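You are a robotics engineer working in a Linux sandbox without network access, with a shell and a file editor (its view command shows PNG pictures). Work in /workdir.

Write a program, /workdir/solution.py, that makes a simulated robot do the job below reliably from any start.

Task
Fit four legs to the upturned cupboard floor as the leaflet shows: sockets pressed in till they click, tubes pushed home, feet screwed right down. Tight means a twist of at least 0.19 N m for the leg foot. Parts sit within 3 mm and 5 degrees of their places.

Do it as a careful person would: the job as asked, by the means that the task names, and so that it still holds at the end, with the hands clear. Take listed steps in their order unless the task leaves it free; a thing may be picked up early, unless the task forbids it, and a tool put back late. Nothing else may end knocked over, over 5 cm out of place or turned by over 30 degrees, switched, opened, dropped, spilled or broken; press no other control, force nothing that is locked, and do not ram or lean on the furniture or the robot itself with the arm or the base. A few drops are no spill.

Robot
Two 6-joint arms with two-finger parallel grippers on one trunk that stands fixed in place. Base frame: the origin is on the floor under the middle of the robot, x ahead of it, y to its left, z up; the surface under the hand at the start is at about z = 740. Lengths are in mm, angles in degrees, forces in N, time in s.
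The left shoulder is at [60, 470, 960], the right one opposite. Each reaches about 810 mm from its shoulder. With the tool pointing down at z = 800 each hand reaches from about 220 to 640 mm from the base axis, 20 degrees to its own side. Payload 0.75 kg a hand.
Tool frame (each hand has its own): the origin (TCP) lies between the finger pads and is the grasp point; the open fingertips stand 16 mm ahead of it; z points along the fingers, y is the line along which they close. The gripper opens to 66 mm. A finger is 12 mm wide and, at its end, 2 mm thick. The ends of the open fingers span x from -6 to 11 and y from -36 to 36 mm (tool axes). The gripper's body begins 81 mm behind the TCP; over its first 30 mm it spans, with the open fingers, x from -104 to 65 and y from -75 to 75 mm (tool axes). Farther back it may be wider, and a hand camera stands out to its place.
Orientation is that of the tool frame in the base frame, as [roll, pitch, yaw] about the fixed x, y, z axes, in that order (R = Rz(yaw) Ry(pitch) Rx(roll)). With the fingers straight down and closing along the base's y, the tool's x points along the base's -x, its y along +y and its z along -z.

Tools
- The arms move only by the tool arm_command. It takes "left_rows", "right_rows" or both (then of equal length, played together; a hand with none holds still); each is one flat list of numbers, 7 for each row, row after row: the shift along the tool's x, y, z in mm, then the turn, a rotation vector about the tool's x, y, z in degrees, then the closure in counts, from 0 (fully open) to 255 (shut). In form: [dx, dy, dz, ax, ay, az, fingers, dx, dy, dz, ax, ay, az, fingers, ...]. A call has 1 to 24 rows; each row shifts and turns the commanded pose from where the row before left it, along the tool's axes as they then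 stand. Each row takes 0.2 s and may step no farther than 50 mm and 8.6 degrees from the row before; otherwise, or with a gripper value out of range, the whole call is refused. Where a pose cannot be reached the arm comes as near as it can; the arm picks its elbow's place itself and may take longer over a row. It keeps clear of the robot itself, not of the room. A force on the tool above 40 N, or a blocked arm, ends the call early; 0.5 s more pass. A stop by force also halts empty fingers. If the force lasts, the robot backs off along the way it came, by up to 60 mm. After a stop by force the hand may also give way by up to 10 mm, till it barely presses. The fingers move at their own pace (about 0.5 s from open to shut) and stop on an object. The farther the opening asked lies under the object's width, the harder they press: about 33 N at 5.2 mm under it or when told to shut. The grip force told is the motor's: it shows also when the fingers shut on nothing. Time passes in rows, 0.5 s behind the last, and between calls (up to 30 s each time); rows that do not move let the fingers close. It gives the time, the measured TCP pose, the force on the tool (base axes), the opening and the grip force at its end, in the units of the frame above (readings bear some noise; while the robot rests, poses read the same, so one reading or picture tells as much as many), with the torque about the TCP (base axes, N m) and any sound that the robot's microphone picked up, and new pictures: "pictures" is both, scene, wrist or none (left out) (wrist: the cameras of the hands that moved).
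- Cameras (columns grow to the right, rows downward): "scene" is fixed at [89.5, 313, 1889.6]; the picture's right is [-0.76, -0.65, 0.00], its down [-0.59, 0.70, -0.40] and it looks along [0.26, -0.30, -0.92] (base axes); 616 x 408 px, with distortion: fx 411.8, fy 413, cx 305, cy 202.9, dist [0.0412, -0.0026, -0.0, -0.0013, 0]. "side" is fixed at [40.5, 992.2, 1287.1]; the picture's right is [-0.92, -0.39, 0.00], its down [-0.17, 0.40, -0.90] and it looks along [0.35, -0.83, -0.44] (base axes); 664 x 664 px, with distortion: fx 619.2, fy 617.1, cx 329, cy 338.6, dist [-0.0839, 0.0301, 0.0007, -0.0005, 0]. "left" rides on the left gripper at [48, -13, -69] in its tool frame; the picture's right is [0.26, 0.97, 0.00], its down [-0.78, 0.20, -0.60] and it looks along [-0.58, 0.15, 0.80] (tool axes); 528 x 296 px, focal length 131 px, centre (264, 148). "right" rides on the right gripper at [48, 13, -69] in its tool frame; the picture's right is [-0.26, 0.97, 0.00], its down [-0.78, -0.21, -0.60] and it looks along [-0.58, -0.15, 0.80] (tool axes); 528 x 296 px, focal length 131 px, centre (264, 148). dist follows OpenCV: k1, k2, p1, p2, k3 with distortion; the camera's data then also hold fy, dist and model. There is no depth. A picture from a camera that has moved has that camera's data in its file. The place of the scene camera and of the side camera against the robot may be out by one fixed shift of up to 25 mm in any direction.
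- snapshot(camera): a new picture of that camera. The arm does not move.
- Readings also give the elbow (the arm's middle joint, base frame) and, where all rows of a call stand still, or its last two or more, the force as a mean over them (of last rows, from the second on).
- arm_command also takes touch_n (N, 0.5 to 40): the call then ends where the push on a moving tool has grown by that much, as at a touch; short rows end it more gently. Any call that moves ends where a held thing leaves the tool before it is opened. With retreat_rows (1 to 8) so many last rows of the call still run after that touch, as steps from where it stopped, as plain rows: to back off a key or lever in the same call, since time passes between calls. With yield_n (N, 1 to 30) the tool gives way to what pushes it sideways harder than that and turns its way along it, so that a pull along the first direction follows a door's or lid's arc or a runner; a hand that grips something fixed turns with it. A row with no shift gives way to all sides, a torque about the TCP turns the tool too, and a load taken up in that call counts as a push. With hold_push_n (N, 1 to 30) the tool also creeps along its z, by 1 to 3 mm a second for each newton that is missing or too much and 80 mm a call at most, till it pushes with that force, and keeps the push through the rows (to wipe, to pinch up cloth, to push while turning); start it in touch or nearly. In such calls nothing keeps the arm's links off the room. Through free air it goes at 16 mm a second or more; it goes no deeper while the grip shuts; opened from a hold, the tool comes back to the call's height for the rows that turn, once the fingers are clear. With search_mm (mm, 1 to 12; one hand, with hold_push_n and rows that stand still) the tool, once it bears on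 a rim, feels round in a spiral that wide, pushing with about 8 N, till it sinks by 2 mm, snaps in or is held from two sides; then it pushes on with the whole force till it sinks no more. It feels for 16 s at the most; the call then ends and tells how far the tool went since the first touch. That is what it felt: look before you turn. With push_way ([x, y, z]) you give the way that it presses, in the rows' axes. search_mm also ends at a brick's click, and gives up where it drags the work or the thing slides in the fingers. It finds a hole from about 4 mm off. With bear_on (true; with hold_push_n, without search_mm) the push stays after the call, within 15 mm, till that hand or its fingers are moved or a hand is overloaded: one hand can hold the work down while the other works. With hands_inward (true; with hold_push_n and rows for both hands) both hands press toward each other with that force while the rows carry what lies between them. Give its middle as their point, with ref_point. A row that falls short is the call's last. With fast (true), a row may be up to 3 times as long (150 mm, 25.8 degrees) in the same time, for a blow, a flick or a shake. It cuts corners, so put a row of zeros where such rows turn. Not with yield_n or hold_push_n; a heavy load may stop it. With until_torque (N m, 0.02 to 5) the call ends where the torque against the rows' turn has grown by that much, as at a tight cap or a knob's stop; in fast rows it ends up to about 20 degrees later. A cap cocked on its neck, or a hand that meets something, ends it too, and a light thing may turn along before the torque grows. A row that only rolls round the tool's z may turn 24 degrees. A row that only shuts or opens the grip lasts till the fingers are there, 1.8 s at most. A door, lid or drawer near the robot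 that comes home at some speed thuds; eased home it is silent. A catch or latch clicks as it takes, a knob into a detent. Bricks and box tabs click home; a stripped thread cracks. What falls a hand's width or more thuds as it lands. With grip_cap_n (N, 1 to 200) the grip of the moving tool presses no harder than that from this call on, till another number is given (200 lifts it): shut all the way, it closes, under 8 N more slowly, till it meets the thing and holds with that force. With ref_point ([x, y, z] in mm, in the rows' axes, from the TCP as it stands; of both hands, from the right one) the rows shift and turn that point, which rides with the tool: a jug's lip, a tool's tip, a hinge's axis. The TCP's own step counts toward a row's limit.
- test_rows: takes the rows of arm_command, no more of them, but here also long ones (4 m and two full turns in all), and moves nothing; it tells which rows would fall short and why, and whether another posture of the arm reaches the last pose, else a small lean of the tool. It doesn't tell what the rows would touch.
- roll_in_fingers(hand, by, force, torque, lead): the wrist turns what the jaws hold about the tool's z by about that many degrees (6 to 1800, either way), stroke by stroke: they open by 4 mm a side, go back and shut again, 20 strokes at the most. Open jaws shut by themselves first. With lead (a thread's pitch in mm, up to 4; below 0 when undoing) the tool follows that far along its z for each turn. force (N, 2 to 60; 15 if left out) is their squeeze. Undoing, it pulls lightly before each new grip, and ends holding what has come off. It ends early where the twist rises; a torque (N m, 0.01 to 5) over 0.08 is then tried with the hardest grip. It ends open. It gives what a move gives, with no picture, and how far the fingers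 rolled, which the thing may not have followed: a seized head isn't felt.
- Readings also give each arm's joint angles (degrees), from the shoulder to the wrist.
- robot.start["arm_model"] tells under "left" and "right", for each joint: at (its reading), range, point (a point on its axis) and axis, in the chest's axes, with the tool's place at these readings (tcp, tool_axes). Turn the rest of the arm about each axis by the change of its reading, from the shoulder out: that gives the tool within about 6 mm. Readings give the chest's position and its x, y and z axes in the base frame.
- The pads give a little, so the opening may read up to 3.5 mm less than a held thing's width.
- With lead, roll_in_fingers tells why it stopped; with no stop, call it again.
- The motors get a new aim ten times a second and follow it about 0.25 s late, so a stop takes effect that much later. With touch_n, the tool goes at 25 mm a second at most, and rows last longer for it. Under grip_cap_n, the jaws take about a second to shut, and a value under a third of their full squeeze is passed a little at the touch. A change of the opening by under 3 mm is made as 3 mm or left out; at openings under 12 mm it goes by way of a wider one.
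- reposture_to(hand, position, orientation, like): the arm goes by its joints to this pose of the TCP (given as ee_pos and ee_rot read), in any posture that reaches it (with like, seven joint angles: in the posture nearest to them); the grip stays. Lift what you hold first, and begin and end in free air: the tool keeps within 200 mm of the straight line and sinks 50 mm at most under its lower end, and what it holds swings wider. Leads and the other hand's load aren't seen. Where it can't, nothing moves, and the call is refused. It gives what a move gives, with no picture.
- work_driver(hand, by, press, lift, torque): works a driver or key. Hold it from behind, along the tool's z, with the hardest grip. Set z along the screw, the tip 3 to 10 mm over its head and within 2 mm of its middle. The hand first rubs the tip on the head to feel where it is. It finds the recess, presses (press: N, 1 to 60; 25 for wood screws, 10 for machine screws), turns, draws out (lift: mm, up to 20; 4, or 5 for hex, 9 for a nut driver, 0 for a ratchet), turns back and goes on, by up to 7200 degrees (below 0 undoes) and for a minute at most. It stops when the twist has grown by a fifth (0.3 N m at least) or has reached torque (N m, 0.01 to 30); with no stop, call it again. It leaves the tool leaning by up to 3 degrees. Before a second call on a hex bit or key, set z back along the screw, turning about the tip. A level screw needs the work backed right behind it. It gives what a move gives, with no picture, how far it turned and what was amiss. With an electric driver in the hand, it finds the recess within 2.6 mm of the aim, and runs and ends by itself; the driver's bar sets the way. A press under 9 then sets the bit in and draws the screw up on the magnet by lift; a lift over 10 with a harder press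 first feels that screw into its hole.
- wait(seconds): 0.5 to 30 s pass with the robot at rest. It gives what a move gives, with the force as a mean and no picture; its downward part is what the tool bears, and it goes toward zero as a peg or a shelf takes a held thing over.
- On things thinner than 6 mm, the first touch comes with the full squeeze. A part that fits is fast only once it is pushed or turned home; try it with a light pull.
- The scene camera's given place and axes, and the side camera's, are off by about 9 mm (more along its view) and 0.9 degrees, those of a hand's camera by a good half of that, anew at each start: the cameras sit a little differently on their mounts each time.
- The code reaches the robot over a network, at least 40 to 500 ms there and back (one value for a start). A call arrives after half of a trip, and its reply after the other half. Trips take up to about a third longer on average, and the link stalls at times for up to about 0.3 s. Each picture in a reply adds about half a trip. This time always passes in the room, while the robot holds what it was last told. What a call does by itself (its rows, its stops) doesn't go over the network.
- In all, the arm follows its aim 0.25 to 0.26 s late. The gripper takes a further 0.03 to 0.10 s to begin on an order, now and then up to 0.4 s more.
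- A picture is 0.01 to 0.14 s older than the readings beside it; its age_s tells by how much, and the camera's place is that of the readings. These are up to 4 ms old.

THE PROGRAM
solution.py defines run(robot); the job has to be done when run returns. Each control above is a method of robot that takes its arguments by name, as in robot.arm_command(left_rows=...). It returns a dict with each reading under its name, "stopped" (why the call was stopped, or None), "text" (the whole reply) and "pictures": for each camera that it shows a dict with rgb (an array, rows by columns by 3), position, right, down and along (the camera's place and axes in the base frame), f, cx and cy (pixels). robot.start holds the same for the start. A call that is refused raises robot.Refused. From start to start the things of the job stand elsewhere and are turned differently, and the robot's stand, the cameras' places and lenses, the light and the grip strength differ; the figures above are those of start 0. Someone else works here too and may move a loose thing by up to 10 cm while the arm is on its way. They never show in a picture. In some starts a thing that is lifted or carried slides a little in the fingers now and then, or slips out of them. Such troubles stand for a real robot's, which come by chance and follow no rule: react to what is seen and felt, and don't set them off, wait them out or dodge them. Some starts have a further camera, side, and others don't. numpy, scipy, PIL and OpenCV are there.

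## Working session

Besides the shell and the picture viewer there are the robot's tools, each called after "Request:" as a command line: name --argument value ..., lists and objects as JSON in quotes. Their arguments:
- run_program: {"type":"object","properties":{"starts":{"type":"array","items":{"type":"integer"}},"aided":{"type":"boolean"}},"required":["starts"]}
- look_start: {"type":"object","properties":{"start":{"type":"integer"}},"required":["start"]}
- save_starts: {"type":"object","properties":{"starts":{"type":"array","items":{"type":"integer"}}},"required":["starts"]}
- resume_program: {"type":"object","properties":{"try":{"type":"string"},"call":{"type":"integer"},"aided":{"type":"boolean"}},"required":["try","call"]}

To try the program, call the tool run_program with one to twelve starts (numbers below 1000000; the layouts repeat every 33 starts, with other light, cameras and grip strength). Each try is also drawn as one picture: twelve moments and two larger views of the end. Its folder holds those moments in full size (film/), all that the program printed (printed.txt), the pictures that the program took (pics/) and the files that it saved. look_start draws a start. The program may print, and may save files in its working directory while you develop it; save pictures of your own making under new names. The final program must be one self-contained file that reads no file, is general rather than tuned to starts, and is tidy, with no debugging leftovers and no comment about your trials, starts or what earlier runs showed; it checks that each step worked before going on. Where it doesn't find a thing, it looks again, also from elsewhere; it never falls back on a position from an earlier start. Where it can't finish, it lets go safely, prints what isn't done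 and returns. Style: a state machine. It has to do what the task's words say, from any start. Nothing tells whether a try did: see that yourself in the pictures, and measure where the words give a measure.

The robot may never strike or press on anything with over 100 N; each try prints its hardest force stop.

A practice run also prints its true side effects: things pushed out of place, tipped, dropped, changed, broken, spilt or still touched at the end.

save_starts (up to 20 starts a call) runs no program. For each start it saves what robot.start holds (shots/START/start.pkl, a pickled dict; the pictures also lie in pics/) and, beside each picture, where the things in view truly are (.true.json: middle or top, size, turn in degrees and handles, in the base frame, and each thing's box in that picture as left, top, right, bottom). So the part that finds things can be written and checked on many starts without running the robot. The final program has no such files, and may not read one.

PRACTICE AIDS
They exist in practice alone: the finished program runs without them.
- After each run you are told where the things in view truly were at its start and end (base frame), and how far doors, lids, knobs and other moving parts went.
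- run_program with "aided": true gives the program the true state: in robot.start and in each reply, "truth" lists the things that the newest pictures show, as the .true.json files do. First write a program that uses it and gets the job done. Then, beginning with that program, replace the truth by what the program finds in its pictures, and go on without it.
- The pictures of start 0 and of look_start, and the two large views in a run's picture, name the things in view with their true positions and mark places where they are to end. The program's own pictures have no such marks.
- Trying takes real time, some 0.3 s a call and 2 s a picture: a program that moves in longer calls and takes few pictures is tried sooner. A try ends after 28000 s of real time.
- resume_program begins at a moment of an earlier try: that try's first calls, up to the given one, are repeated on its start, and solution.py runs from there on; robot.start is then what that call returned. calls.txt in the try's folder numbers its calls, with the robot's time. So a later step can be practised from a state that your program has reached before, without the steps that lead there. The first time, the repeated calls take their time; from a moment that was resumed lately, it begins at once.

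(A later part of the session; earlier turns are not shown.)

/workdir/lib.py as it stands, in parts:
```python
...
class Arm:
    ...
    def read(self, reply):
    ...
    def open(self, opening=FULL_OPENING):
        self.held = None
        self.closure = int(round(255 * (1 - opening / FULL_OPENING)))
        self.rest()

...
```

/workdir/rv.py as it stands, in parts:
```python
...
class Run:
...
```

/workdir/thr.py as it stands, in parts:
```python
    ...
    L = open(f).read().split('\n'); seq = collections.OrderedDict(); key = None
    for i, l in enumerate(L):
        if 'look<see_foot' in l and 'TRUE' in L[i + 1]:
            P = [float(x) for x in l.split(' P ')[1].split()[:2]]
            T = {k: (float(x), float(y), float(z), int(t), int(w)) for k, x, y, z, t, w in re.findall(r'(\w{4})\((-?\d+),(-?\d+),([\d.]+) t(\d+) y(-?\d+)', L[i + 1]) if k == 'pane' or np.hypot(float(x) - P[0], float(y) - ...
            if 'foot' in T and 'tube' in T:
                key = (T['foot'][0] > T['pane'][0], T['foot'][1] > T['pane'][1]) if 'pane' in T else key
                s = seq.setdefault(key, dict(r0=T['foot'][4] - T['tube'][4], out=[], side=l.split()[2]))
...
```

Request:
run_program --starts '[5,10,15,26,30,8,28,20,4,23]' --aided true

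```text
start 5: the program ran to its end; ended at 2876 s after 1597 calls; force stops 28, the hardest at 42 N; side effects: none; picture: runs/039_start5/film.png
truly, at the start (base frame, mm): leg tube middle [337.0, -255.0, 800.0], turned 101.0 degrees; leg tube middle [475.0, -230.0, 800.0], turned -90.0 degrees; leg tube middle [705.0, -318.0, 800.0], turned 33.0 degrees; leg tube middle [640.0, -303.0, 800.0], turned 10.0 degrees; leg socket middle [387.0, 345.0, 763.0], turned -90.0 degrees; leg foot middle [525.0, 518.0, 760.0], turned -54.0 degrees; leg socket middle [475.0, 345.0, 763.0], turned -90.0 degrees; leg foot middle [396.0, 450.0, 760.0], turned -14.0 degrees; leg socket middle [563.0, 345.0, 763.0], turned -90.0 degrees; leg foot middle [406.0, -387.0, 760.0], turned 60.0 degrees; leg socket middle [711.0, 384.0, 761.0], turned 73.0 degrees; leg foot middle [627.0, -386.0, 760.0], turned 167.0 degrees; cupboard floor panel middle [510.0, 59.0, 758.0], turned -90.0 degrees
truly, at the end (base frame, mm): leg tube middle [410.0, -76.0, 823.0], turned -167.0 degrees; leg tube middle [579.0, -88.0, 823.0], turned 17.0 degrees; leg tube middle [430.0, 213.0, 823.0], turned 45.0 degrees; leg tube middle [600.0, 201.0, 823.0], turned -80.0 degrees; leg socket middle [431.0, 213.0, 765.0], turned -138.0 degrees; leg foot middle [430.0, 213.0, 878.0], turned -131.0 degrees; leg socket middle [600.0, 201.0, 765.0], turned 137.0 degrees; leg foot middle [600.0, 201.0, 878.0], turned 151.0 degrees; leg socket middle [580.0, -88.0, 765.0], turned -67.0 degrees; leg foot middle [410.0, -76.0, 878.0], turned 163.0 degrees; leg socket middle [410.0, -77.0, 765.0], turned 50.0 degrees; leg foot middle [579.0, -88.0, 878.0], turned -25.0 degrees
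t935 #510 CHOOSE: no loose tube is in sight
Not sure: the foot of leg 3 may not be tight
Not sure: the foot of leg 1 may not be tight
end t2876 calls 1597 legs [3, 3, 3, 3]

start 10: the program ran to its end; ended at 2511 s after 1350 calls; force stops 8, the hardest at 43 N; side effects: none; picture: runs/039_start10/film.png
truly, at the start (base frame, mm): leg tube middle [290.0, -133.0, 800.0], turned 47.0 degrees; leg tube middle [365.0, -84.0, 800.0], turned -98.0 degrees; leg tube middle [472.0, -84.0, 800.0], turned 74.0 degrees; leg tube middle [646.0, -122.0, 800.0], turned 38.0 degrees; leg socket middle [337.0, 445.0, 763.0], turned -90.0 degrees; leg foot middle [551.0, 610.0, 760.0], turned -123.0 degrees; leg socket middle [425.0, 445.0, 763.0], turned -90.0 degrees; leg foot middle [365.0, 592.0, 760.0], turned -124.0 degrees; leg socket middle [513.0, 445.0, 763.0], turned -90.0 degrees; leg foot middle [319.0, -278.0, 760.0], turned -172.0 degrees; leg socket middle [704.0, 451.0, 760.0], turned 77.0 degrees; leg foot middle [541.0, -275.0, 760.0], turned 46.0 degrees; cupboard floor panel middle [460.0, 159.0, 758.0], turned -90.0 degrees
truly, at the end (base frame, mm): leg tube middle [551.0, 41.0, 823.0], turned -131.0 degrees; leg tube middle [381.0, 33.0, 823.0], turned -11.0 degrees; leg tube middle [538.0, 330.0, 823.0], turned -102.0 degrees; leg tube middle [368.0, 323.0, 823.0], turned 120.0 degrees; leg socket middle [381.0, 33.0, 765.0], turned -75.0 degrees; leg foot middle [538.0, 330.0, 878.0], turned 148.0 degrees; leg socket middle [369.0, 323.0, 765.0], turned -131.0 degrees; leg foot middle [368.0, 323.0, 878.0], turned -138.0 degrees; leg socket middle [538.0, 330.0, 765.0], turned 136.0 degrees; leg foot middle [551.0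, 41.0, 878.0], turned -67.0 degrees; leg socket middle [551.0, 41.0, 765.0], turned -176.0 degrees; leg foot middle [381.0, 33.0, 878.0], turned 92.0 degrees
t1747 #940 SCREW: the fingers did not get down around the foot
end t2510 calls 1350 legs [3, 3, 3, 3]

start 15: the program ran to its end; ended at 2436 s after 1223 calls; force stops 8, the hardest at 44 N; side effects: none; picture: runs/039_start15/film.png
truly, at the start (base frame, mm): leg tube middle [287.0, -130.0, 800.0], turned -90.0 degrees; leg tube middle [375.0, -130.0, 800.0], turned -90.0 degrees; leg tube middle [463.0, -130.0, 800.0], turned -90.0 degrees; leg tube middle [557.0, -85.0, 800.0], turned -11.0 degrees; leg socket middle [327.0, 556.0, 760.0], turned -114.0 degrees; leg foot middle [337.0, 673.0, 760.0], turned -113.0 degrees; leg socket middle [375.0, 445.0, 763.0], turned -90.0 degrees; leg foot middle [429.0, 574.0, 760.0], turned -12.0 degrees; leg socket middle [507.0, 495.0, 761.0], turned -27.0 degrees; leg foot middle [647.0, -145.0, 760.0], turned 173.0 degrees; leg socket middle [598.0, 365.0, 760.0], turned 174.0 degrees; leg foot middle [541.0, -320.0, 760.0], turned -51.0 degrees; cupboard floor panel middle [410.0, 159.0, 758.0], turned -90.0 degrees
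truly, at the end (base frame, mm): leg tube middle [325.0, 40.0, 823.0], turned -68.0 degrees; leg tube middle [495.0, 40.0, 823.0], turned -90.0 degrees; leg tube middle [324.0, 329.0, 823.0], turned -11.0 degrees; leg tube middle [494.0, 331.0, 823.0], turned -2.0 degrees; leg socket middle [324.0, 330.0, 765.0], turned -176.0 degrees; leg foot middle [324.0, 329.0, 878.0], turned -133.0 degrees; leg socket middle [494.0, 330.0, 765.0], turned 134.0 degrees; leg foot middle [494.0, 331.0, 878.0], turned -113.0 degrees; leg socket middle [325.0, 40.0, 765.0], turned -104.0 degrees; leg foot middle [495.0, 40.0, 878.0], turned -31.0 degrees; leg socket middle [495.0, 40.0, 765.0], turned -33.0 degrees; leg foot middle [325.0, 40.0, 878.0], turned 25.0 degrees
t2370 #1192 SLIDE: the fingers did not get down behind the panel
end t2435 calls 1223 legs [3, 3, 3, 3]

start 26: the program ran to its end; ended at 1088 s after 614 calls; force stops 0; side effects: leg socket1 on the floor; picture: runs/039_start26/film.png
truly, at the start (base frame, mm): leg tube middle [346.0, -27.0, 800.0], turned -168.0 degrees; leg tube middle [475.0, -130.0, 800.0], turned -90.0 degrees; leg tube middle [518.0, -179.0, 800.0], turned 172.0 degrees; leg tube middle [659.0, -284.0, 800.0], turned -52.0 degrees; leg socket middle [359.0, 489.0, 761.0], turned 49.0 degrees; leg foot middle [634.0, 545.0, 760.0], turned 170.0 degrees; leg socket middle [471.0, 492.0, 761.0], turned -66.0 degrees; leg foot middle [446.0, 610.0, 760.0], turned 169.0 degrees; leg socket middle [563.0, 445.0, 763.0], turned -90.0 degrees; leg foot middle [408.0, -215.0, 760.0], turned -167.0 degrees; leg socket middle [721.0, 438.0, 760.0], turned 129.0 degrees; leg foot middle [497.0, -312.0, 760.0], turned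 -44.0 degrees; cupboard floor panel middle [510.0, 159.0, 758.0], turned -90.0 degrees
truly, at the end (base frame, mm): leg tube middle [419.0, -378.0, 800.0], turned 146.0 degrees; leg tube middle [475.0, -130.0, 800.0], turned -90.0 degrees; leg tube middle [518.0, -179.0, 800.0], turned 172.0 degrees; leg tube middle [659.0, -284.0, 800.0], turned -52.0 degrees; leg socket middle [-689.0, 306.0, 23.0], turned 15.0 degrees; leg foot middle [634.0, 545.0, 760.0], turned 170.0 degrees; leg socket middle [259.0, 333.0, 766.0], turned -114.0 degrees; leg foot middle [446.0, 610.0, 760.0], turned 169.0 degrees; leg socket middle [429.0, 337.0, 766.0], turned 137.0 degrees; leg foot middle [408.0, -215.0, 760.0], turned -167.0 degrees; leg socket middle [266.0, 43.0, 766.0], turned -166.0 degrees; leg foot middle [497.0, -312.0, 760.0], turned -44.0 degrees; cupboard floor panel middle [347.0, 179.0, 758.0], turned -89.0 degrees
t358 #194 PICK: the fingers did not close on the socket as they should
t678 #371 CHOOSE: no loose socket is in sight
t792 #437 CHOOSE: no loose socket is in sight
t854 #478 CHOOSE: no loose socket is in sight
t933 #524 CHOOSE: no loose socket is in sight
t1011 #571 CHOOSE: no loose socket is in sight
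t1084 #613 CHOOSE: no loose socket is in sight
end t1084 calls 614 legs [1, 1, 1, 0]

start 30: the program ran to its end; ended at 2199 s after 1264 calls; force stops 8, the hardest at 44 N; side effects: none; picture: runs/039_start30/film.png
truly, at the start (base frame, mm): leg tube middle [342.0, -70.0, 800.0], turned -103.0 degrees; leg tube middle [475.0, -230.0, 800.0], turned -90.0 degrees; leg tube middle [524.0, -284.0, 800.0], turned -112.0 degrees; leg tube middle [715.0, -268.0, 800.0], turned 168.0 degrees; leg socket middle [389.0, 406.0, 760.0], turned -77.0 degrees; leg foot middle [516.0, 534.0, 760.0], turned 68.0 degrees; leg socket middle [475.0, 345.0, 763.0], turned -90.0 degrees; leg foot middle [375.0, 513.0, 760.0], turned -49.0 degrees; leg socket middle [599.0, 394.0, 761.0], turned 99.0 degrees; leg foot middle [443.0, -344.0, 760.0], turned -57.0 degrees; leg socket middle [699.0, 388.0, 761.0], turned 33.0 degrees; leg foot middle [629.0, -361.0, 760.0], turned 41.0 degrees; cupboard floor panel middle [510.0, 59.0, 758.0], turned -90.0 degrees
truly, at the end (base frame, mm): leg tube middle [599.0, 213.0, 823.0], turned 32.0 degrees; leg tube middle [410.0, -65.0, 823.0], turned -32.0 degrees; leg tube middle [429.0, 224.0, 823.0], turned -15.0 degrees; leg tube middle [579.0, -77.0, 823.0], turned -140.0 degrees; leg socket middle [429.0, 224.0, 765.0], turned -86.0 degrees; leg foot middle [599.0, 213.0, 878.0], turned -48.0 degrees; leg socket middle [599.0, 213.0, 765.0], turned 140.0 degrees; leg foot middle [429.0, 224.0, 878.0], turned -51.0 degrees; leg socket middle [580.0, -76.0, 765.0], turned -162.0 degrees; leg foot middle [579.0, -77.0, 878.0], turned 111.0 degrees; leg socket middle [410.0, -65.0, 765.0], turned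 -9.0 degrees; leg foot middle [410.0, -65.0, 878.0], turned 127.0 degrees
t165 #89 SURVEY: no free way for the right hand
t2181 #1250 SLIDE: stopped in row 5 (right hand): the arm was blocked (hand on something outside); the comman
end t2198 calls 1264 legs [3, 3, 3, 3]

start 8: the program ran to its end; ended at 2392 s after 1384 calls; force stops 0; side effects: leg tube2 is still touched; picture: runs/039_start8/film.png
truly, at the start (base frame, mm): leg tube middle [287.0, -193.0, 800.0], turned 151.0 degrees; leg tube middle [348.0, -277.0, 800.0], turned 66.0 degrees; leg tube middle [520.0, -389.0, 800.0], turned -134.0 degrees; leg tube middle [627.0, -430.0, 800.0], turned 98.0 degrees; leg socket middle [329.0, 294.0, 761.0], turned 34.0 degrees; leg foot middle [344.0, 412.0, 760.0], turned -101.0 degrees; leg socket middle [425.0, 245.0, 763.0], turned -90.0 degrees; leg foot middle [636.0, 139.0, 760.0], turned -94.0 degrees; leg socket middle [513.0, 245.0, 763.0], turned -90.0 degrees; leg foot middle [361.0, -439.0, 760.0], turned 89.0 degrees; leg socket middle [722.0, 293.0, 760.0], turned -113.0 degrees; leg foot middle [693.0, -320.0, 760.0], turned 101.0 degrees; cupboard floor panel middle [460.0, -41.0, 758.0], turned -90.0 degrees
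truly, at the end (base frame, mm): leg tube middle [323.0, -175.0, 823.0], turned 136.0 degrees; leg tube middle [495.0, 109.0, 857.0], turned -63.0 degrees; leg tube middle [493.0, -175.0, 823.0], turned -15.0 degrees; leg tube middle [627.0, -430.0, 800.0], turned 98.0 degrees; leg socket middle [322.0, -175.0, 765.0], turned -97.0 degrees; leg foot middle [344.0, 412.0, 760.0], turned -101.0 degrees; leg socket middle [324.0, 115.0, 765.0], turned -151.0 degrees; leg foot middle [636.0, 139.0, 760.0], turned -94.0 degrees; leg socket middle [494.0, 114.0, 765.0], turned 164.0 degrees; leg foot middle [361.0, -439.0, 760.0], turned 89.0 degrees; leg socket middle [492.0, -176.0, 765.0], turned -71.0 degrees; leg foot middle [693.0, -320.0, 760.0], turned 101.0 degrees; cupboard floor panel middle [408.0, -41.0, 758.0], turned -90.0 degrees; leaflet middle [806.0, -28.0, 873.0], turned -98.0 degrees
t234 #134 SET_DOWN: no posture for setting the tube down
t1145 #665 FIT: the tube does not go into its seat
t1403 #816 FIT: the tube does not go into its seat
t1661 #965 FIT: the tube does not go into its seat
t1895 #1099 FIT: the tube does not go into its seat
t2146 #1244 FIT: the tube does not go into its seat
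t2391 #1383 FIT: the tube does not go into its seat
end t2391 calls 1384 legs [1, 2, 1, 2]

start 28: the program ran to its end; ended at 1985 s after 1188 calls; force stops 11, the hardest at 42 N; side effects: none; picture: runs/039_start28/film.png
truly, at the start (base frame, mm): leg tube middle [307.0, -409.0, 800.0], turned 170.0 degrees; leg tube middle [397.0, -359.0, 800.0], turned 72.0 degrees; leg tube middle [463.0, -280.0, 800.0], turned -90.0 degrees; leg tube middle [573.0, -129.0, 800.0], turned -5.0 degrees; leg socket middle [287.0, 295.0, 763.0], turned -90.0 degrees; leg foot middle [469.0, 459.0, 760.0], turned 133.0 degrees; leg socket middle [375.0, 295.0, 763.0], turned -90.0 degrees; leg foot middle [333.0, 397.0, 760.0], turned 145.0 degrees; leg socket middle [463.0, 295.0, 763.0], turned -90.0 degrees; leg foot middle [611.0, -372.0, 760.0], turned 105.0 degrees; leg socket middle [619.0, 315.0, 760.0], turned -120.0 degrees; leg foot middle [507.0, -377.0, 760.0], turned 149.0 degrees; cupboard floor panel middle [410.0, 9.0, 758.0], turned -90.0 degrees
truly, at the end (base frame, mm): leg tube middle [324.0, 165.0, 823.0], turned 153.0 degrees; leg tube middle [325.0, -125.0, 823.0], turned 161.0 degrees; leg tube middle [495.0, -125.0, 823.0], turned 42.0 degrees; leg tube middle [494.0, 165.0, 823.0], turned -19.0 degrees; leg socket middle [325.0, -125.0, 765.0], turned -108.0 degrees; leg foot middle [494.0, 165.0, 878.0], turned 36.0 degrees; leg socket middle [324.0, 165.0, 765.0], turned -108.0 degrees; leg foot middle [324.0, 165.0, 878.0], turned 59.0 degrees; leg socket middle [494.0, 165.0, 765.0], turned 163.0 degrees; leg foot middle [325.0, -125.0, 878.0], turned -171.0 degrees; leg socket middle [495.0, -125.0, 765.0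], turned -92.0 degrees; leg foot middle [495.0, -125.0, 878.0], turned -49.0 degrees
t1306 #776 SCREW: the fingers did not get down around the foot
end t1984 calls 1188 legs [3, 3, 3, 3]

start 20: the program ran to its end; ended at 2295 s after 1357 calls; force stops 10, the hardest at 43 N; side effects: none; picture: runs/039_start20/film.png
truly, at the start (base frame, mm): leg tube middle [287.0, -230.0, 800.0], turned -90.0 degrees; leg tube middle [375.0, -230.0, 800.0], turned -90.0 degrees; leg tube middle [463.0, -230.0, 800.0], turned -90.0 degrees; leg tube middle [560.0, -183.0, 800.0], turned -7.0 degrees; leg socket middle [287.0, 345.0, 763.0], turned -90.0 degrees; leg foot middle [309.0, 497.0, 760.0], turned -106.0 degrees; leg socket middle [428.0, 453.0, 760.0], turned -29.0 degrees; leg foot middle [558.0, 449.0, 760.0], turned -37.0 degrees; leg socket middle [463.0, 345.0, 763.0], turned -90.0 degrees; leg foot middle [552.0, -317.0, 760.0], turned -76.0 degrees; leg socket middle [603.0, 351.0, 761.0], turned 65.0 degrees; leg foot middle [366.0, -442.0, 760.0], turned -89.0 degrees; cupboard floor panel middle [410.0, 59.0, 758.0], turned -90.0 degrees; leaflet middle [748.0, -30.0, 873.0], turned -78.0 degrees
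truly, at the end (base frame, mm): leg tube middle [322.0, -70.0, 823.0], turned -41.0 degrees; leg tube middle [328.0, 219.0, 823.0], turned -116.0 degrees; leg tube middle [492.0, -75.0, 823.0], turned 78.0 degrees; leg tube middle [498.0, 216.0, 823.0], turned -2.0 degrees; leg socket middle [322.0, -71.0, 765.0], turned -123.0 degrees; leg foot middle [328.0, 219.0, 878.0], turned -91.0 degrees; leg socket middle [499.0, 215.0, 765.0], turned -166.0 degrees; leg foot middle [498.0, 216.0, 878.0], turned -110.0 degrees; leg socket middle [329.0, 219.0, 765.0], turned -153.0 degrees; leg foot middle [492.0, -75.0, 878.0], turned 150.0 degrees; leg socket middle [492.0, -74.0, 765.0], turned 112.0 degrees; leg foot middle [322.0, -70.0, 878.0], turned 17.0 degrees
t362 #201 FIT: stopped in row 5 (left hand): the force on the tool passed its limit at 40 N (the readings
t1787 #1051 CHOOSE: no loose foot is in sight
t2136 #1266 TIGHTEN: stopped in row 3 (right hand): the force on the tool passed its limit at 40 N (the reading
end t2294 calls 1357 legs [3, 3, 3, 3]

start 4: the program ran to its end; ended at 2280 s after 1308 calls; force stops 14, the hardest at 50 N; side effects: leg foot2 is still touched; picture: runs/039_start4/film.png
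truly, at the start (base frame, mm): leg tube middle [291.0, -245.0, 800.0], turned -89.0 degrees; leg tube middle [425.0, -230.0, 800.0], turned -90.0 degrees; leg tube middle [513.0, -230.0, 800.0], turned -90.0 degrees; leg tube middle [628.0, -154.0, 800.0], turned 164.0 degrees; leg socket middle [437.0, 479.0, 760.0], turned 62.0 degrees; leg foot middle [432.0, 579.0, 760.0], turned -171.0 degrees; leg socket middle [425.0, 345.0, 763.0], turned -90.0 degrees; leg foot middle [332.0, 551.0, 760.0], turned 10.0 degrees; leg socket middle [504.0, 294.0, 761.0], turned 166.0 degrees; leg foot middle [434.0, -340.0, 760.0], turned 122.0 degrees; leg socket middle [672.0, 471.0, 760.0], turned 64.0 degrees; leg foot middle [548.0, -380.0, 760.0], turned 1.0 degrees; cupboard floor panel middle [460.0, 59.0, 758.0], turned -90.0 degrees
truly, at the end (base frame, mm): leg tube middle [373.0, -82.0, 823.0], turned 0.0 degrees; leg tube middle [544.0, -81.0, 823.0], turned 45.0 degrees; leg tube middle [541.0, 210.0, 823.0], turned -115.0 degrees; leg tube middle [378.0, 211.0, 825.0], turned -97.0 degrees; leg socket middle [372.0, 208.0, 767.0], turned 14.0 degrees; leg foot middle [541.0, 210.0, 878.0], turned 85.0 degrees; leg socket middle [541.0, 210.0, 765.0], turned 149.0 degrees; leg foot middle [384.0, 213.0, 880.0], turned 29.0 degrees; leg socket middle [544.0, -80.0, 765.0], turned -76.0 degrees; leg foot middle [544.0, -81.0, 878.0], turned -75.0 degrees; leg socket middle [374.0, -82.0, 765.0], turned 8.0 degrees; leg foot middle [373.0, -82.0, 878.0], turned 126.0 degrees; cupboard floor panel middle [458.0, 53.0, 758.0], turned -89.0 degrees; leaflet middle [760.0, 150.0, 873.0], turned -94.0 degrees
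t2019 #1159 SLIDE: stopped in row 4 (left hand): the force on the tool passed its limit at 43 N (the readings
t2089 #1199 PICK: stopped in row 7 (left hand): the force on the tool passed its limit at 40 N (the readings
t2126 #1221 PICK: stopped in row 6 (left hand): the force on the tool passed its limit at 47 N (the readings
t2153 #1238 PICK: stopped in row 3 (left hand): the force on the tool passed its limit at 43 N (the readings
t2194 #1260 PICK: stopped in row 5 (left hand): the force on the tool passed its limit at 45 N (the readings
t2249 #1290 PICK: stopped in row 4 (left hand): the held thing left the tool; the commanded pose is now the 
t2280 #1307 PICK: stopped in row 3 (left hand): the force on the tool passed its limit at 50 N (the readings
end t2280 calls 1308 legs [3, 3, 3, 3]

start 23: the program ran to its end; ended at 2138 s after 1245 calls; force stops 8, the hardest at 43 N; side effects: none; picture: runs/039_start23/film.png
truly, at the start (base frame, mm): leg tube middle [292.0, -10.0, 800.0], turned -110.0 degrees; leg tube middle [372.0, -284.0, 800.0], turned 142.0 degrees; leg tube middle [525.0, -333.0, 800.0], turned -139.0 degrees; leg tube middle [593.0, -368.0, 800.0], turned -140.0 degrees; leg socket middle [337.0, 345.0, 763.0], turned -90.0 degrees; leg foot middle [403.0, 533.0, 760.0], turned -39.0 degrees; leg socket middle [425.0, 345.0, 763.0], turned -90.0 degrees; leg foot middle [572.0, 491.0, 760.0], turned 73.0 degrees; leg socket middle [513.0, 345.0, 763.0], turned -90.0 degrees; leg foot middle [506.0, -441.0, 760.0], turned -161.0 degrees; leg socket middle [659.0, 355.0, 761.0], turned 138.0 degrees; leg foot middle [735.0, -234.0, 760.0], turned -30.0 degrees; cupboard floor panel middle [460.0, 59.0, 758.0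], turned -90.0 degrees
truly, at the end (base frame, mm): leg tube middle [358.0, 207.0, 823.0], turned -70.0 degrees; leg tube middle [373.0, -83.0, 823.0], turned -121.0 degrees; leg tube middle [543.0, -74.0, 823.0], turned 22.0 degrees; leg tube middle [527.0, 216.0, 823.0], turned -93.0 degrees; leg socket middle [543.0, -73.0, 765.0], turned -29.0 degrees; leg foot middle [358.0, 207.0, 878.0], turned -31.0 degrees; leg socket middle [358.0, 207.0, 765.0], turned -117.0 degrees; leg foot middle [527.0, 216.0, 878.0], turned -2.0 degrees; leg socket middle [528.0, 216.0, 765.0], turned 152.0 degrees; leg foot middle [543.0, -74.0, 878.0], turned 40.0 degrees; leg socket middle [374.0, -83.0, 765.0], turned 158.0 degrees; leg foot middle [373.0, -83.0, 878.0], turned 16.0 degrees
t596 #331 FIT: no posture for fitting the socket
end t2138 calls 1245 legs [3, 3, 3, 3]
```

```bash
cd /workdir && python3 thr.py 039 | cut -c1-260; cat seg.py; cat rv.py
```

```text
import sys, re
run, st = sys.argv[1].split('_'); a, b = int(sys.argv[2]), int(sys.argv[3]); w = int(sys.argv[4]) if len(sys.argv) > 4 else 175
call = 0
for l in open(f'runs/{run}_start{st}/log.txt'):
    m = re.match(r' *(\d+) +[\d.]+ [lr] ', l)
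    if m: call = int(m.group(1)); l = l[:5] + re.sub(r' +', ' ', l[12:])
    if a <= call <= b: print(re.sub(r'array|np.float64| {3,}', ' ', l.rstrip())[:w])
"""Offline access to the looks of a dev run."""
from t1 import *
import lib, json, glob, io, sys
from PIL import Image
def job_from(data):
    class U(pickle.Unpickler):
        def persistent_load(s, i): return None if i == 'robot' else getattr(lib, i)
        def find_class(s, m, n): return getattr(lib, n) if hasattr(lib, n) and not m.startswith(('numpy','collections','builtins')) else super().find_class(m, n)
    return U(io.BytesIO(data)).load()
class Run:
    def __init__(s, name):
        s.dir = glob.glob('/workdir/runs/%s' % name)[0]; d = pickle.load(open(s.dir + '/dev.pkl', 'rb')); s.states, s.looks = d['states'], d['looks']
        files = sorted([f for f in glob.glob(s.dir + '/pics/*.png') if f.endswith(('left.png', 'right.png'))], key=lambda f: int(f.split('/')[-1].split('_')[0]))
        for l, f in zip(s.looks[::-1], files[::-1]): l['file'] = f
        s.last = job_from(s.states[-1][2])
    def job(s, call): return job_from([d for c, n, d in s.states if c <= call][-1])
    def look(s, call):
        l = min(s.looks, key=lambda l: abs(l['call'] - call)); job = s.job(l['call'] - 1)
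        arm = [a for a in job.arms if a.side == l['side']][0]
        p = json.load(open(l['file'][:-3] + 'json')); p['rgb'] = np.array(Image.open(l['file']).convert('RGB'))
        arm.q, arm.opening = l['q'], l['opening']; arm.held = l['held'] and Part(*l['held'])
        if 'cal' in l: arm.calibration = arm.calibration.varied(l['cal'])
        w = job.world; w.panel = l['panel']; w.loose = [Part(*x) for x in l['loose']]; w.legs = l['legs']
        v = View(p, arm.calibration.camera(arm.q)); v.block_hand(arm.tool, arm.opening, 1.5); v.info = l
        return job, arm, v
def outline(im, v, things, col, sc):
    for t in things:
        m = v.mask(t.solids()); c, _ = cv2.findContours(cv2.resize(m, None, fx=sc, fy=sc, interpolation=0), cv2.RETR_EXTERNAL, cv2.CHAIN_APPROX_NONE); cv2.drawContours(im, c, -1, col, 1)
    return im
def show(run, calls, sc=1.5, cols=2, marks=True):
    ims = []
    for c in calls:
        job, arm, v = run.look(c); w = job.world
        busy = v.blocked | v.mask(outline_of(w.parts() + ([arm.load] if arm.held else [])), grow=3)
        im = draw(v, panel_edges(v, w.panel, busy) if marks else None, sc)
        if marks: outline(im, v, w.parts(), (0, 255, 255), sc); outline(im, v, [arm.load] if arm.held else [], (255, 0, 255), sc)
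        cv2.putText(im, '%d %s' % (v.info['call'], v.info['tag']), (5, 20), 0, .6, (0, 0, 255), 2); ims.append(im)
    cv2.imwrite('/workdir/v/a.png', mont(ims, cols))
if __name__ == '__main__':
    show(Run(sys.argv[1] + '*' if '_' not in sys.argv[1] else sys.argv[1].replace('_', '_start')), [int(a) for a in sys.argv[2:]])Traceback (most recent call last):
  File "/workdir/thr.py", line 15, in <module>
    pn = [a for a in A if a[0] == 'pane'][0]
         ~~~~~~~~~~~~~~~~~~~~~~~~~~~~~~~~^^^
IndexError: list index out of range
```

```bash
cd /workdir && python3 - <<'EOF'
s=open('thr.py').read()
s=s.replace("pn = [a for a in A if a[0] == 'pane'][0]","pn = np.mean([a[1:3] for a in A if a[0] == 'foot'], 0); pn = (0, pn[0], pn[1])")
s=s.replace("key = (T['foot'][0] > T['pane'][0], T['foot'][1] > T['pane'][1]) if 'pane' in T else key","key = (T['foot'][0] > pane[0], T['foot'][1] > pane[1])")
s=s.replace("    for i, l in enumerate(L):\n","    for i, l in enumerate(L):\n        if m := re.search(r'TRUE.*pane\\((-?\\d+),(-?\\d+)', l): pane = (float(m[1]), float(m[2]))\n")
open('thr.py','w').write(s)
EOF
python3 thr.py 039 | cut -c1-260
```

```text
runs/039_start10/log.txt
   l 890.0/0 [10] 886.5/48 [12] 883.5/95 [13] 879.5/145 [13] 878.5/22 F F T ==> 878.5/9 t0 765.5
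   l 889.5/0 [8] 886.5/51 [8] 883.5/104 [6] 879.5/156 [14] 878.5/26 F F T ==> 878.5/13 t0 765.5
   l 890.0/0 ! 890.0/0 [16] 886.5/50 [14] 883.5/102 [14] 879.5/152 [15] 878.5/23 F F T ==> 878.5/13 t0 765.5
   l 890.0/0 [17] 886.5/50 [12] 883.5/102 [14] 879.5/152 [15] 878.5/24 F F T ==> 878.5/11 t0 765.5
runs/039_start15/log.txt
   l 889.5/0 [13] 886.5/53 [11] 883.5/103 [11] 879.5/155 [14] 878.5/24 F F T ==> 878.5/10 t0 765.5
   l 890.0/0 [7] 886.5/53 [10] 883.5/120 [5] 879.5/178 [11] 878.5/23 F F T ==> 878.5/8 t0 765.5
   l 889.5/0 [13] 886.5/51 [14] 883.5/100 [12] 879.5/152 [14] 878.5/17 F F T ==> 878.5/10 t0 765.5
   l 889.5/0 [18] 886.5/51 [13] 883.5/101 [16] 879.5/151 [14] 878.5/24 F F T ! ==> 878.5/13 t0 765.5
runs/039_start20/log.txt
   l 889.5/0 [13] 886.5/54 [11] 883.5/105 [15] 879.5/157 [13] 878.5/18 F F T ==> 878.5/11 t0 765.5
   r 890.0/0 [12] 886.5/50 [11] 883.5/100 [13] 879.5/151 [14] 878.5/23 F F T ==> 878.5/13 t0 765.5
   l 889.5/0 [13] 886.5/50 [11] 883.5/104 [12] 879.5/155 [13] 878.5/24 F F T ! ==> 878.5/12 t0 765.5
   r 889.5/0 [14] 886.5/51 [16] 883.5/102 [15] 879.5/153 [16] 878.5/24 ! 878.5/14 [18] 878.5/14 F F T ==> 878.5/13 t0 765.5
runs/039_start23/log.txt
   l 890.0/0 [15] 886.5/50 [13] 883.5/102 [11] 879.5/153 [17] 878.5/23 F F T ==> 878.5/10 t0 765.5
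   l 890.0/0 [11] 886.5/53 [11] 883.5/106 [11] 879.5/158 [15] 878.5/21 F F T ==> 878.5/12 t0 765.5
   r 890.0/0 [13] 886.5/52 [15] 883.5/102 [16] 879.5/152 [17] 878.5/24 F F T ==> 878.5/13 t0 765.5
   r 890.0/0 [11] 886.5/47 [14] 883.5/99 [13] 879.5/148 [15] 878.5/23 F F T ==> 878.5/9 t0 765.5
runs/039_start26/log.txt
runs/039_start28/log.txt
   r 890.0/0 [16] 886.5/48 [15] 883.5/102 [18] 879.5/152 [14] 878.5/24 F F T ==> 878.5/12 t0 765.5
   l 889.5/0 [14] 886.5/51 [13] 883.5/102 [15] 879.5/153 ! 879.5/153 [17] 878.5/22 F F T ==> 878.5/11 t0 765.5
   l 889.5/0 [12] 886.5/52 [10] 883.5/104 [12] 879.5/157 [14] 878.5/25 F F F 878.5/13 [17] 878.5/13 F F T ==> 878.5/9 t0 765.5
   r 889.5/0 [12] 886.5/52 [11] 883.5/102 [14] 879.5/153 [16] 878.5/22 F F T ==> 878.5/10 t0 765.5
runs/039_start30/log.txt
   r 890.0/0 [17] 886.5/51 [13] 883.5/101 [14] 879.5/152 [19] 878.5/22 F F T ==> 878.5/11 t0 765.5
   l 890.0/0 [11] 886.5/51 [15] 883.5/102 [12] 879.5/153 [15] 878.5/24 F F T ==> 878.5/11 t0 765.5
   l 890.0/0 [15] 886.5/54 [15] 883.5/104 [13] 879.5/155 [16] 878.5/24 F F T ==> 878.5/10 t0 765.5
   r 890.0/0 [14] 886.5/51 [15] 883.5/102 [12] 879.5/153 [14] 878.5/25 F F T ! ==> 878.5/10 t0 765.5
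runs/039_start4/log.txt
   r 890.0/0 [14] 886.5/49 [11] 883.5/101 [13] 879.5/151 [16] 878.5/23 F F T ==> 878.5/13 t0 765.5
   l 889.5/0 [12] 886.5/50 [14] 883.5/101 [15] 879.5/153 [16] 878.5/24 F F T ==> 878.5/10 t0 765.5
   r 889.5/0 [13] 886.5/51 [14] 883.5/100 [13] 879.5/147 [15] 878.5/22 F F T ==> 878.5/9 t0 765.5
   l 890.0/0 [11] 886.5/50 [13] 883.5/100 [9] 879.5/149 [13] 878.5/21 F F T ! ! ! ! ! ! ! ==> 880.0/9 t7 767.0
runs/039_start5/log.txt
   r 890.0/0 [14] 886.5/51 [13] 883.5/101 [16] 879.5/153 [15] 878.5/23 F F T ==> 878.5/11 t0 765.5
   l 890.0/0 [14] 886.5/51 [13] 883.5/101 [14] 879.5/152 [14] 878.5/24 F F F 878.5/13 [16] 878.5/13 F F F 878.5/13 [17] 878.5/13 F F F 878.5/13 [17] 878.5/12 F F F ==> 878.5/12 t0 765.5
   l 890.0/0 [11] 886.5/50 [11] 883.5/103 [10] 879.5/155 [11] 878.5/26 F F F 878.5/11 [14] 878.5/11 F F F 878.5/12 [17] 878.5/12 F F F 878.5/12 [16] 878.5/12 F F F ==> 878.5/11 t0 765.5
   r 890.0/0 [14] 886.5/51 [15] 883.5/103 [13] 879.5/157 [17] 878.5/23 F F T ==> 878.5/13 t0 765.5
runs/039_start8/log.txt
```

```bash
cd /workdir && grep -n "^===\|!!!" runs/039_start26/log.txt | sed -n 1,22p | cut -c1-170; python3 seg.py 039_26 176 197 200
```

```text
1:=== PREPARE call 0 t 0 
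75:=== SURVEY call 51 t 96 
147:=== CHOOSE call 106 t 195 
148:=== PICK call 106 t 195 left sock(564.8,441.4,763.4 t0.0) pitch 0 open 60 -> hole 2
170:=== FIT call 123 t 236 
198:=== CHOOSE call 144 t 274 
199:=== PICK call 144 t 274 left sock(472.8,488.5,761.1 t0.0) pitch 0 open 60 -> hole 0
218:=== FIT call 158 t 299 
248:=== CHOOSE call 181 t 339 
249:=== PICK call 181 t 339 left sock(361.6,484.2,760.4 t32.8) pitch 0 open 60 -> hole 1
267:!!! TROUBLE the fingers did not close on the socket as they should
268:=== RECOVER call 194 t 359 
286:=== SURVEY call 205 t 374 
338:=== CHOOSE call 240 t 429 
339:=== SLIDE call 240 t 429 (array([420.8, 159.9]), array([513.2, 158.3]))
340:=== PICK call 240 t 429 right tube(347.1,-25.8,798.6 t0.0) pitch 0 open 54 -> tube(420.0,-380.0,800.0 t0.0)
360:=== SET_DOWN call 255 t 458 
374:=== CHOOSE call 266 t 479 
375:=== SLIDE call 266 t 479 (array([420.8, 159.9]), array([513.2, 158.3]))
401:=== CHOOSE call 287 t 525 
402:=== PICK call 287 t 525 left sock(723.5,434.1,760.9 t0.0) pitch 30 open 60 -> sock(560.0,620.0,760.5 t0.0)
420:=== SET_DOWN call 300 t 548 
 176 l press<press_socket P 426.8 313.3 787.2 z -1.3 1.6 q6 23 F -0.7 -0.8 20.2 M -0.08 e [ 0.1 1.3 0.6 0.1 0.0 -0.4] g 38.5
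 177 l press<press_socket P 426.6 313.7 785.5 z -1.4 1.7 q6 22 F 1.1 -1.0 26.6 M 0.10 e [ 0.0 1.8 0.9 0.0 -0.1 0.0] g 38.3
 178 l press<press_socket P 426.6 313.9 781.8 z -1.3 1.6 q6 22 F 3.4 -2.4 23.7 M 0.12 e [-0.0 1.6 0.8 0.1 0.4 -0.0] g 38.3 snap
 179 l relax<let_go P 426.4 313.7 781.7 z -1.4 1.7 q6 22 F 0.1 1.0 -1.9 M -0.04 e [-0.1 -1.0 -0.4 0.0 -0.1 -0.1] g 38.3
 180 l rest<open P 426.5 313.8 781.8 z -1.4 1.7 q6 22 F -0.1 1.1 -1.5 M -0.02 e [-0.2 -1.0 -0.4 0.0 -0.1 -0.1] g 59.4
 181 l advance<let_go P 427.1 311.6 826.4 z -1.3 1.7 q6 22 F -0.5 0.1 -4.4 M 0.04 e [-0.3 -1.6 -1.0 -0.2 0.2 -0.0] g 59.4
=== CHOOSE call 181 t 339
=== PICK call 181 t 339 left sock(361.6,484.2,760.4 t32.8) pitch 0 open 60 -> hole 1
 182 l anchor<take_over P 427.5 311.2 826.9 z -1.2 1.6 q6 22 F 0.2 0.4 -3.9 M 0.00 e [-0.3 -1.5 -0.9 -0.1 0.2 -0.1] g 59.4
 183 l rest<open P 427.7 311.1 827.2 z -1.1 1.6 q6 23 F 0.9 0.3 -3.8 M -0.03 e [-0.3 -1.5 -0.9 -0.1 0.2 -0.1] g 59.4
 184 l travel<go P 389.3 457.1 825.0 z -22.1 21.4 q6 27 F -7.0 1.4 0.5 M 0.07 e [-0.1 -0.2 -0.8 0.0 0.2 -0.2] g 59.4
 185 l look<approach P 389.5 457.1 825.0 z -22.1 21.4 q6 27 F -7.5 1.4 1.6 M 0.03 e [-0.1 -0.3 -0.7 0.0 0.1 -0.2] g 59.4
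 TRUE sock(359,489,761.0 t29 y49) pane(510,159,758.0 t0 y-90)
 find_parts 0.3s sock(362.7,485.1,761.8 t35.3)
 186 l hook<settle P 384.8 466.3 798.4 z -24.8 21.5 q6 27 F 1.7 -0.5 2.4 M 0.03 e [ 0.3 -0.1 -0.2 0.1 0.3 -0.1] g 59.4
 187 l trim<settle P 381.7 468.3 798.9 z -25.8 21.9 q6 27 F -0.9 -0.5 1.8 M -0.07 e [ 0.2 -0.4 -0.1 0.2 0.2 -0.2] g 59.4
 188 l look<pick P 381.6 468.5 798.9 z -25.8 21.9 q6 27 F -1.6 -0.0 2.3 M -0.04 e [ 0.2 -0.4 -0.2 0.2 0.2 -0.2] g 59.4
 TRUE sock(359,489,761.0 t29 y49) pane(510,159,758.0 t0 y-90)
 align_part sock(362.6,484.8,762.6 t34.3) 47 0.68
 189 l advance<advance_to P 380.1 470.6 792.6 z -25.2 22.1 q6 27 F 0.3 -0.6 2.5 M -0.01 e [ 0.4 -0.2 -0.1 -0.0 0.1 -0.1] g 59.4
 190 l trim<advance_to P 378.3 471.9 793.7 z -25.9 22.1 q6 27 F -0.6 -0.6 2.0 M -0.02 e [ 0.2 -0.3 -0.0 0.0 0.1 -0.1] g 59.4
 191 l advance<advance_to P 376.6 473.0 787.7 z -25.9 21.8 q6 27 F 1.3 -0.6 2.9 M -0.01 e [ 0.2 -0.5 0.2 0.3 -0.2 -0.3] g 59.4
 192 l advance<advance_to P 373.5 475.3 782.9 z -25.8 21.8 q6 27 F 1.1 -0.6 2.6 M 0.02 e [ 0.2 -0.3 0.0 0.3 -0.1 -0.4] g 59.4
 193 l advance<advance_to P 372.1 477.7 777.9 z -25.8 21.7 q6 26 F 2.7 -1.0 3.3 M -0.01 e [ 0.1 -0.5 0.3 0.4 -0.2 -0.4] g 59.4
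 194 l rest<shut P 371.7 478.8 777.7 z -25.7 22.0 q6 26 F 1.0 -0.5 3.0 M -0.01 e [ 0.1 -0.4 0.1 0.0 -0.0 -0.3] g 0.0 thud
!!! TROUBLE the fingers did not close on the socket as they should
=== RECOVER call 194 t 359
 195 l relax<get_clear P 371.9 478.9 777.6 z -25.7 22.0 q6 26 F -2.4 -0.3 -0.4 M 0.09 e [-0.2 -1.0 -0.6 0.0 -0.0 0.1] g 0.0
 196 l rest<get_clear P 372.1 478.9 777.7 z -25.7 22.0 q6 26 F -2.0 0.6 -0.5 M 0.06 e [-0.2 -1.0 -0.6 0.0 -0.1 0.1] g 0.0
 197 l rest<open P 372.7 477.9 777.7 z -25.6 21.8 q6 26 F -3.0 0.5 -0.3 M 0.02 e [-0.1 -1.0 -0.5 0.2 -0.0 0.1] g 16.1
```

```bash
cd /workdir && python3 rv.py 039_26 185 188 && python3 - <<'EOF'
from rv import *
r=Run('039_start26')
for l in r.looks:
    if l['call'] in (185,188):
        for t in l['truth']:
            if 'sock' in t['name'] and abs(t['centre'][0]-359)<5: print(t)
EOF
```

```text
{'name': 'leg socket', 'centre': [359.0, 489.0, 761.0], 'size': [58.0, 58.0, 41.0], 'yaw': 49.0, 'tilt': 29, 'foot_top_z': [723.0, 799.0]}
{'name': 'leg socket', 'centre': [359.0, 489.0, 761.0], 'size': [58.0, 58.0, 41.0], 'yaw': 49.0, 'tilt': 29, 'foot_top_z': [723.0, 799.0]}
```

View /workdir/v/a.png

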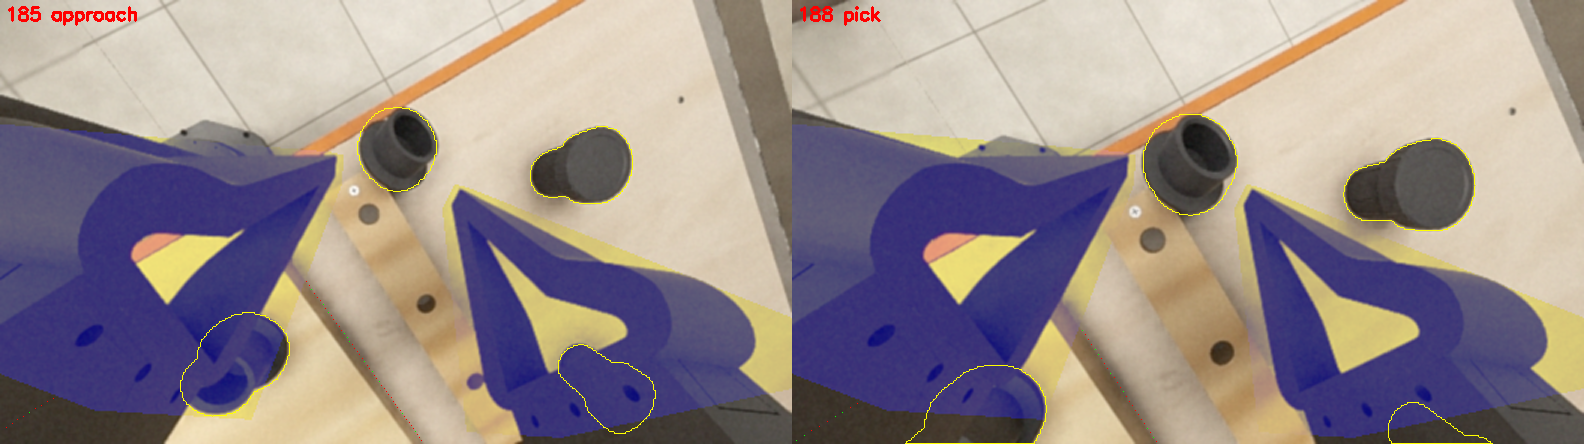

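```bash
cd /workdir && python3 seg.py 039_26 158 164 200 | grep -v "^ *[0-9]"; grep -n "raised" runs/039_start26/log.txt; sed -n '190,197p' runs/039_start26/calls.txt | cut -c1-200; cat > solution.py <<'EOF'
import numpy as np
def run(robot):
    def show(r):
        T = r['truth']; T = T if isinstance(T, list) else T['things']
        print(r['left_finger_gap'], r['left_gripper_force'], r['left_wrist_force'], r.get('heard'), [(t['centre'], t['tilt'], t['yaw']) for t in T if 'sock' in t['name'] and t['centre'][1] > 400 and t['centre'][0] < 450])
    for o in (59.4, 55, 51, 47, 43, 39, 0):
        c = int(round(255 * (1 - o / 66)))
        show(robot.arm_command(left_rows=[0] * 6 + [c] + [0] * 6 + [c], pictures='wrist'))
EOF
```

```text
=== FIT call 158 t 299
 TRUE sock(457,297,805.0 t2 y-114) pane(510,159,758.0 t0 y-90)
 see_load 0.0s ( ([ 0.1, -0.5, 18.1]),  ([1.6, 0.2]), 'sock(458.8,295.6,804.8 t1.2)', 'share 1.00')
 see_seat 0.1s (True,  ([426.2, 313.4]), (96, 1.0))
 TRUE sock(458,295,786.0 t3 y-114) pane(510,159,758.0 t0 y-90)
 see_load 0.0s ( ([ 0.2, -0.6, 18.0]),  ([2.2, 0.2]), 'sock(459.7,292.7,785.5 t0.6)', 'share 1.00')
 see_seat 0.1s (True,  ([426.3, 313.0]), (96, 1.0))
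84:       raised 0.0s -0.99
129:       raised 0.0s 2.06
190 352.9 s arm_command
191 354.4 s arm_command
192 355.8 s arm_command
193 357.3 s arm_command
194 358.8 s arm_command
195 360.0 s arm_command
196 361.1 s arm_command
197 362.2 s arm_command
```

Request:
resume_program --try "039_start26" --call 193 --aided true

```text
start 26: the program ran to its end; ended at 367 s after 7 calls; force stops 0; side effects: leg socket1 is still touched; picture: runs/040_start26/film.png
truly, at the start (base frame, mm): leg tube middle [346.0, -27.0, 800.0], turned -168.0 degrees; leg tube middle [475.0, -130.0, 800.0], turned -90.0 degrees; leg tube middle [518.0, -179.0, 800.0], turned 172.0 degrees; leg tube middle [659.0, -284.0, 800.0], turned -52.0 degrees; leg socket middle [359.0, 489.0, 761.0], turned 49.0 degrees; leg foot middle [634.0, 545.0, 760.0], turned 170.0 degrees; leg socket middle [471.0, 492.0, 761.0], turned -66.0 degrees; leg foot middle [446.0, 610.0, 760.0], turned 169.0 degrees; leg socket middle [563.0, 445.0, 763.0], turned -90.0 degrees; leg foot middle [408.0, -215.0, 760.0], turned -167.0 degrees; leg socket middle [721.0, 438.0, 760.0], turned 129.0 degrees; leg foot middle [497.0, -312.0, 760.0], turned -44.0 degrees; cupboard floor panel middle [510.0, 159.0, 758.0], turned -90.0 degrees
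truly, at the end (base frame, mm): leg tube middle [346.0, -27.0, 800.0], turned -168.0 degrees; leg tube middle [475.0, -130.0, 800.0], turned -90.0 degrees; leg tube middle [518.0, -179.0, 800.0], turned 172.0 degrees; leg tube middle [659.0, -284.0, 800.0], turned -52.0 degrees; leg socket middle [351.0, 496.0, 761.0], turned 22.0 degrees; leg foot middle [634.0, 545.0, 760.0], turned 170.0 degrees; leg socket middle [425.0, 315.0, 766.0], turned -115.0 degrees; leg foot middle [446.0, 610.0, 760.0], turned 169.0 degrees; leg socket middle [595.0, 315.0, 766.0], turned 135.0 degrees; leg foot middle [408.0, -215.0, 760.0], turned -167.0 degrees; leg socket middle [721.0, 438.0, 760.0], turned 129.0 degrees; leg foot middle [497.0, -312.0, 760.0], turned -44.0 degrees; cupboard floor panel middle [510.0, 159.0, 758.0], turned -90.0 degrees
59.4 0.0 [1.8, -1.0, 2.5] None [([359.0, 489.0, 761.0], 29, 49.0)]
55.2 0.1 [2.3, -1.0, 2.0] None [([360.0, 490.0, 761.0], 29, 49.0)]
49.3 0.1 [1.3, 0.0, 1.9] None [([359.0, 494.0, 761.0], 30, 49.0)]
46.9 1.8 [2.9, -1.2, 0.8] None [([358.0, 495.0, 761.0], 29, 47.0)]
44.2 10.2 [0.2, -2.3, 3.7] None [([356.0, 496.0, 761.0], 29, 48.0)]
39.4 0.1 [1.7, -1.0, 0.0] None [([352.0, 495.0, 761.0], 5, 29.0)]
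35.0 33.0 [1.1, 0.1, 0.3] None [([351.0, 496.0, 761.0], 6, 22.0)]
```

```bash
cd /workdir && python3 - <<'EOF'
import cv2, glob, numpy as np
fs=sorted(glob.glob('runs/040_start26/pics/*left.png'))[-7:]
ims=[cv2.resize(cv2.imread(f)[50:210,190:350],None,fx=2.4,fy=2.4,interpolation=cv2.INTER_CUBIC) for f in fs]
ims.append(ims[0]*0)
cv2.imwrite('v/a.png',np.vstack([np.hstack(ims[:4]),np.hstack(ims[4:])]))
EOF
```

```text
(no output)
```

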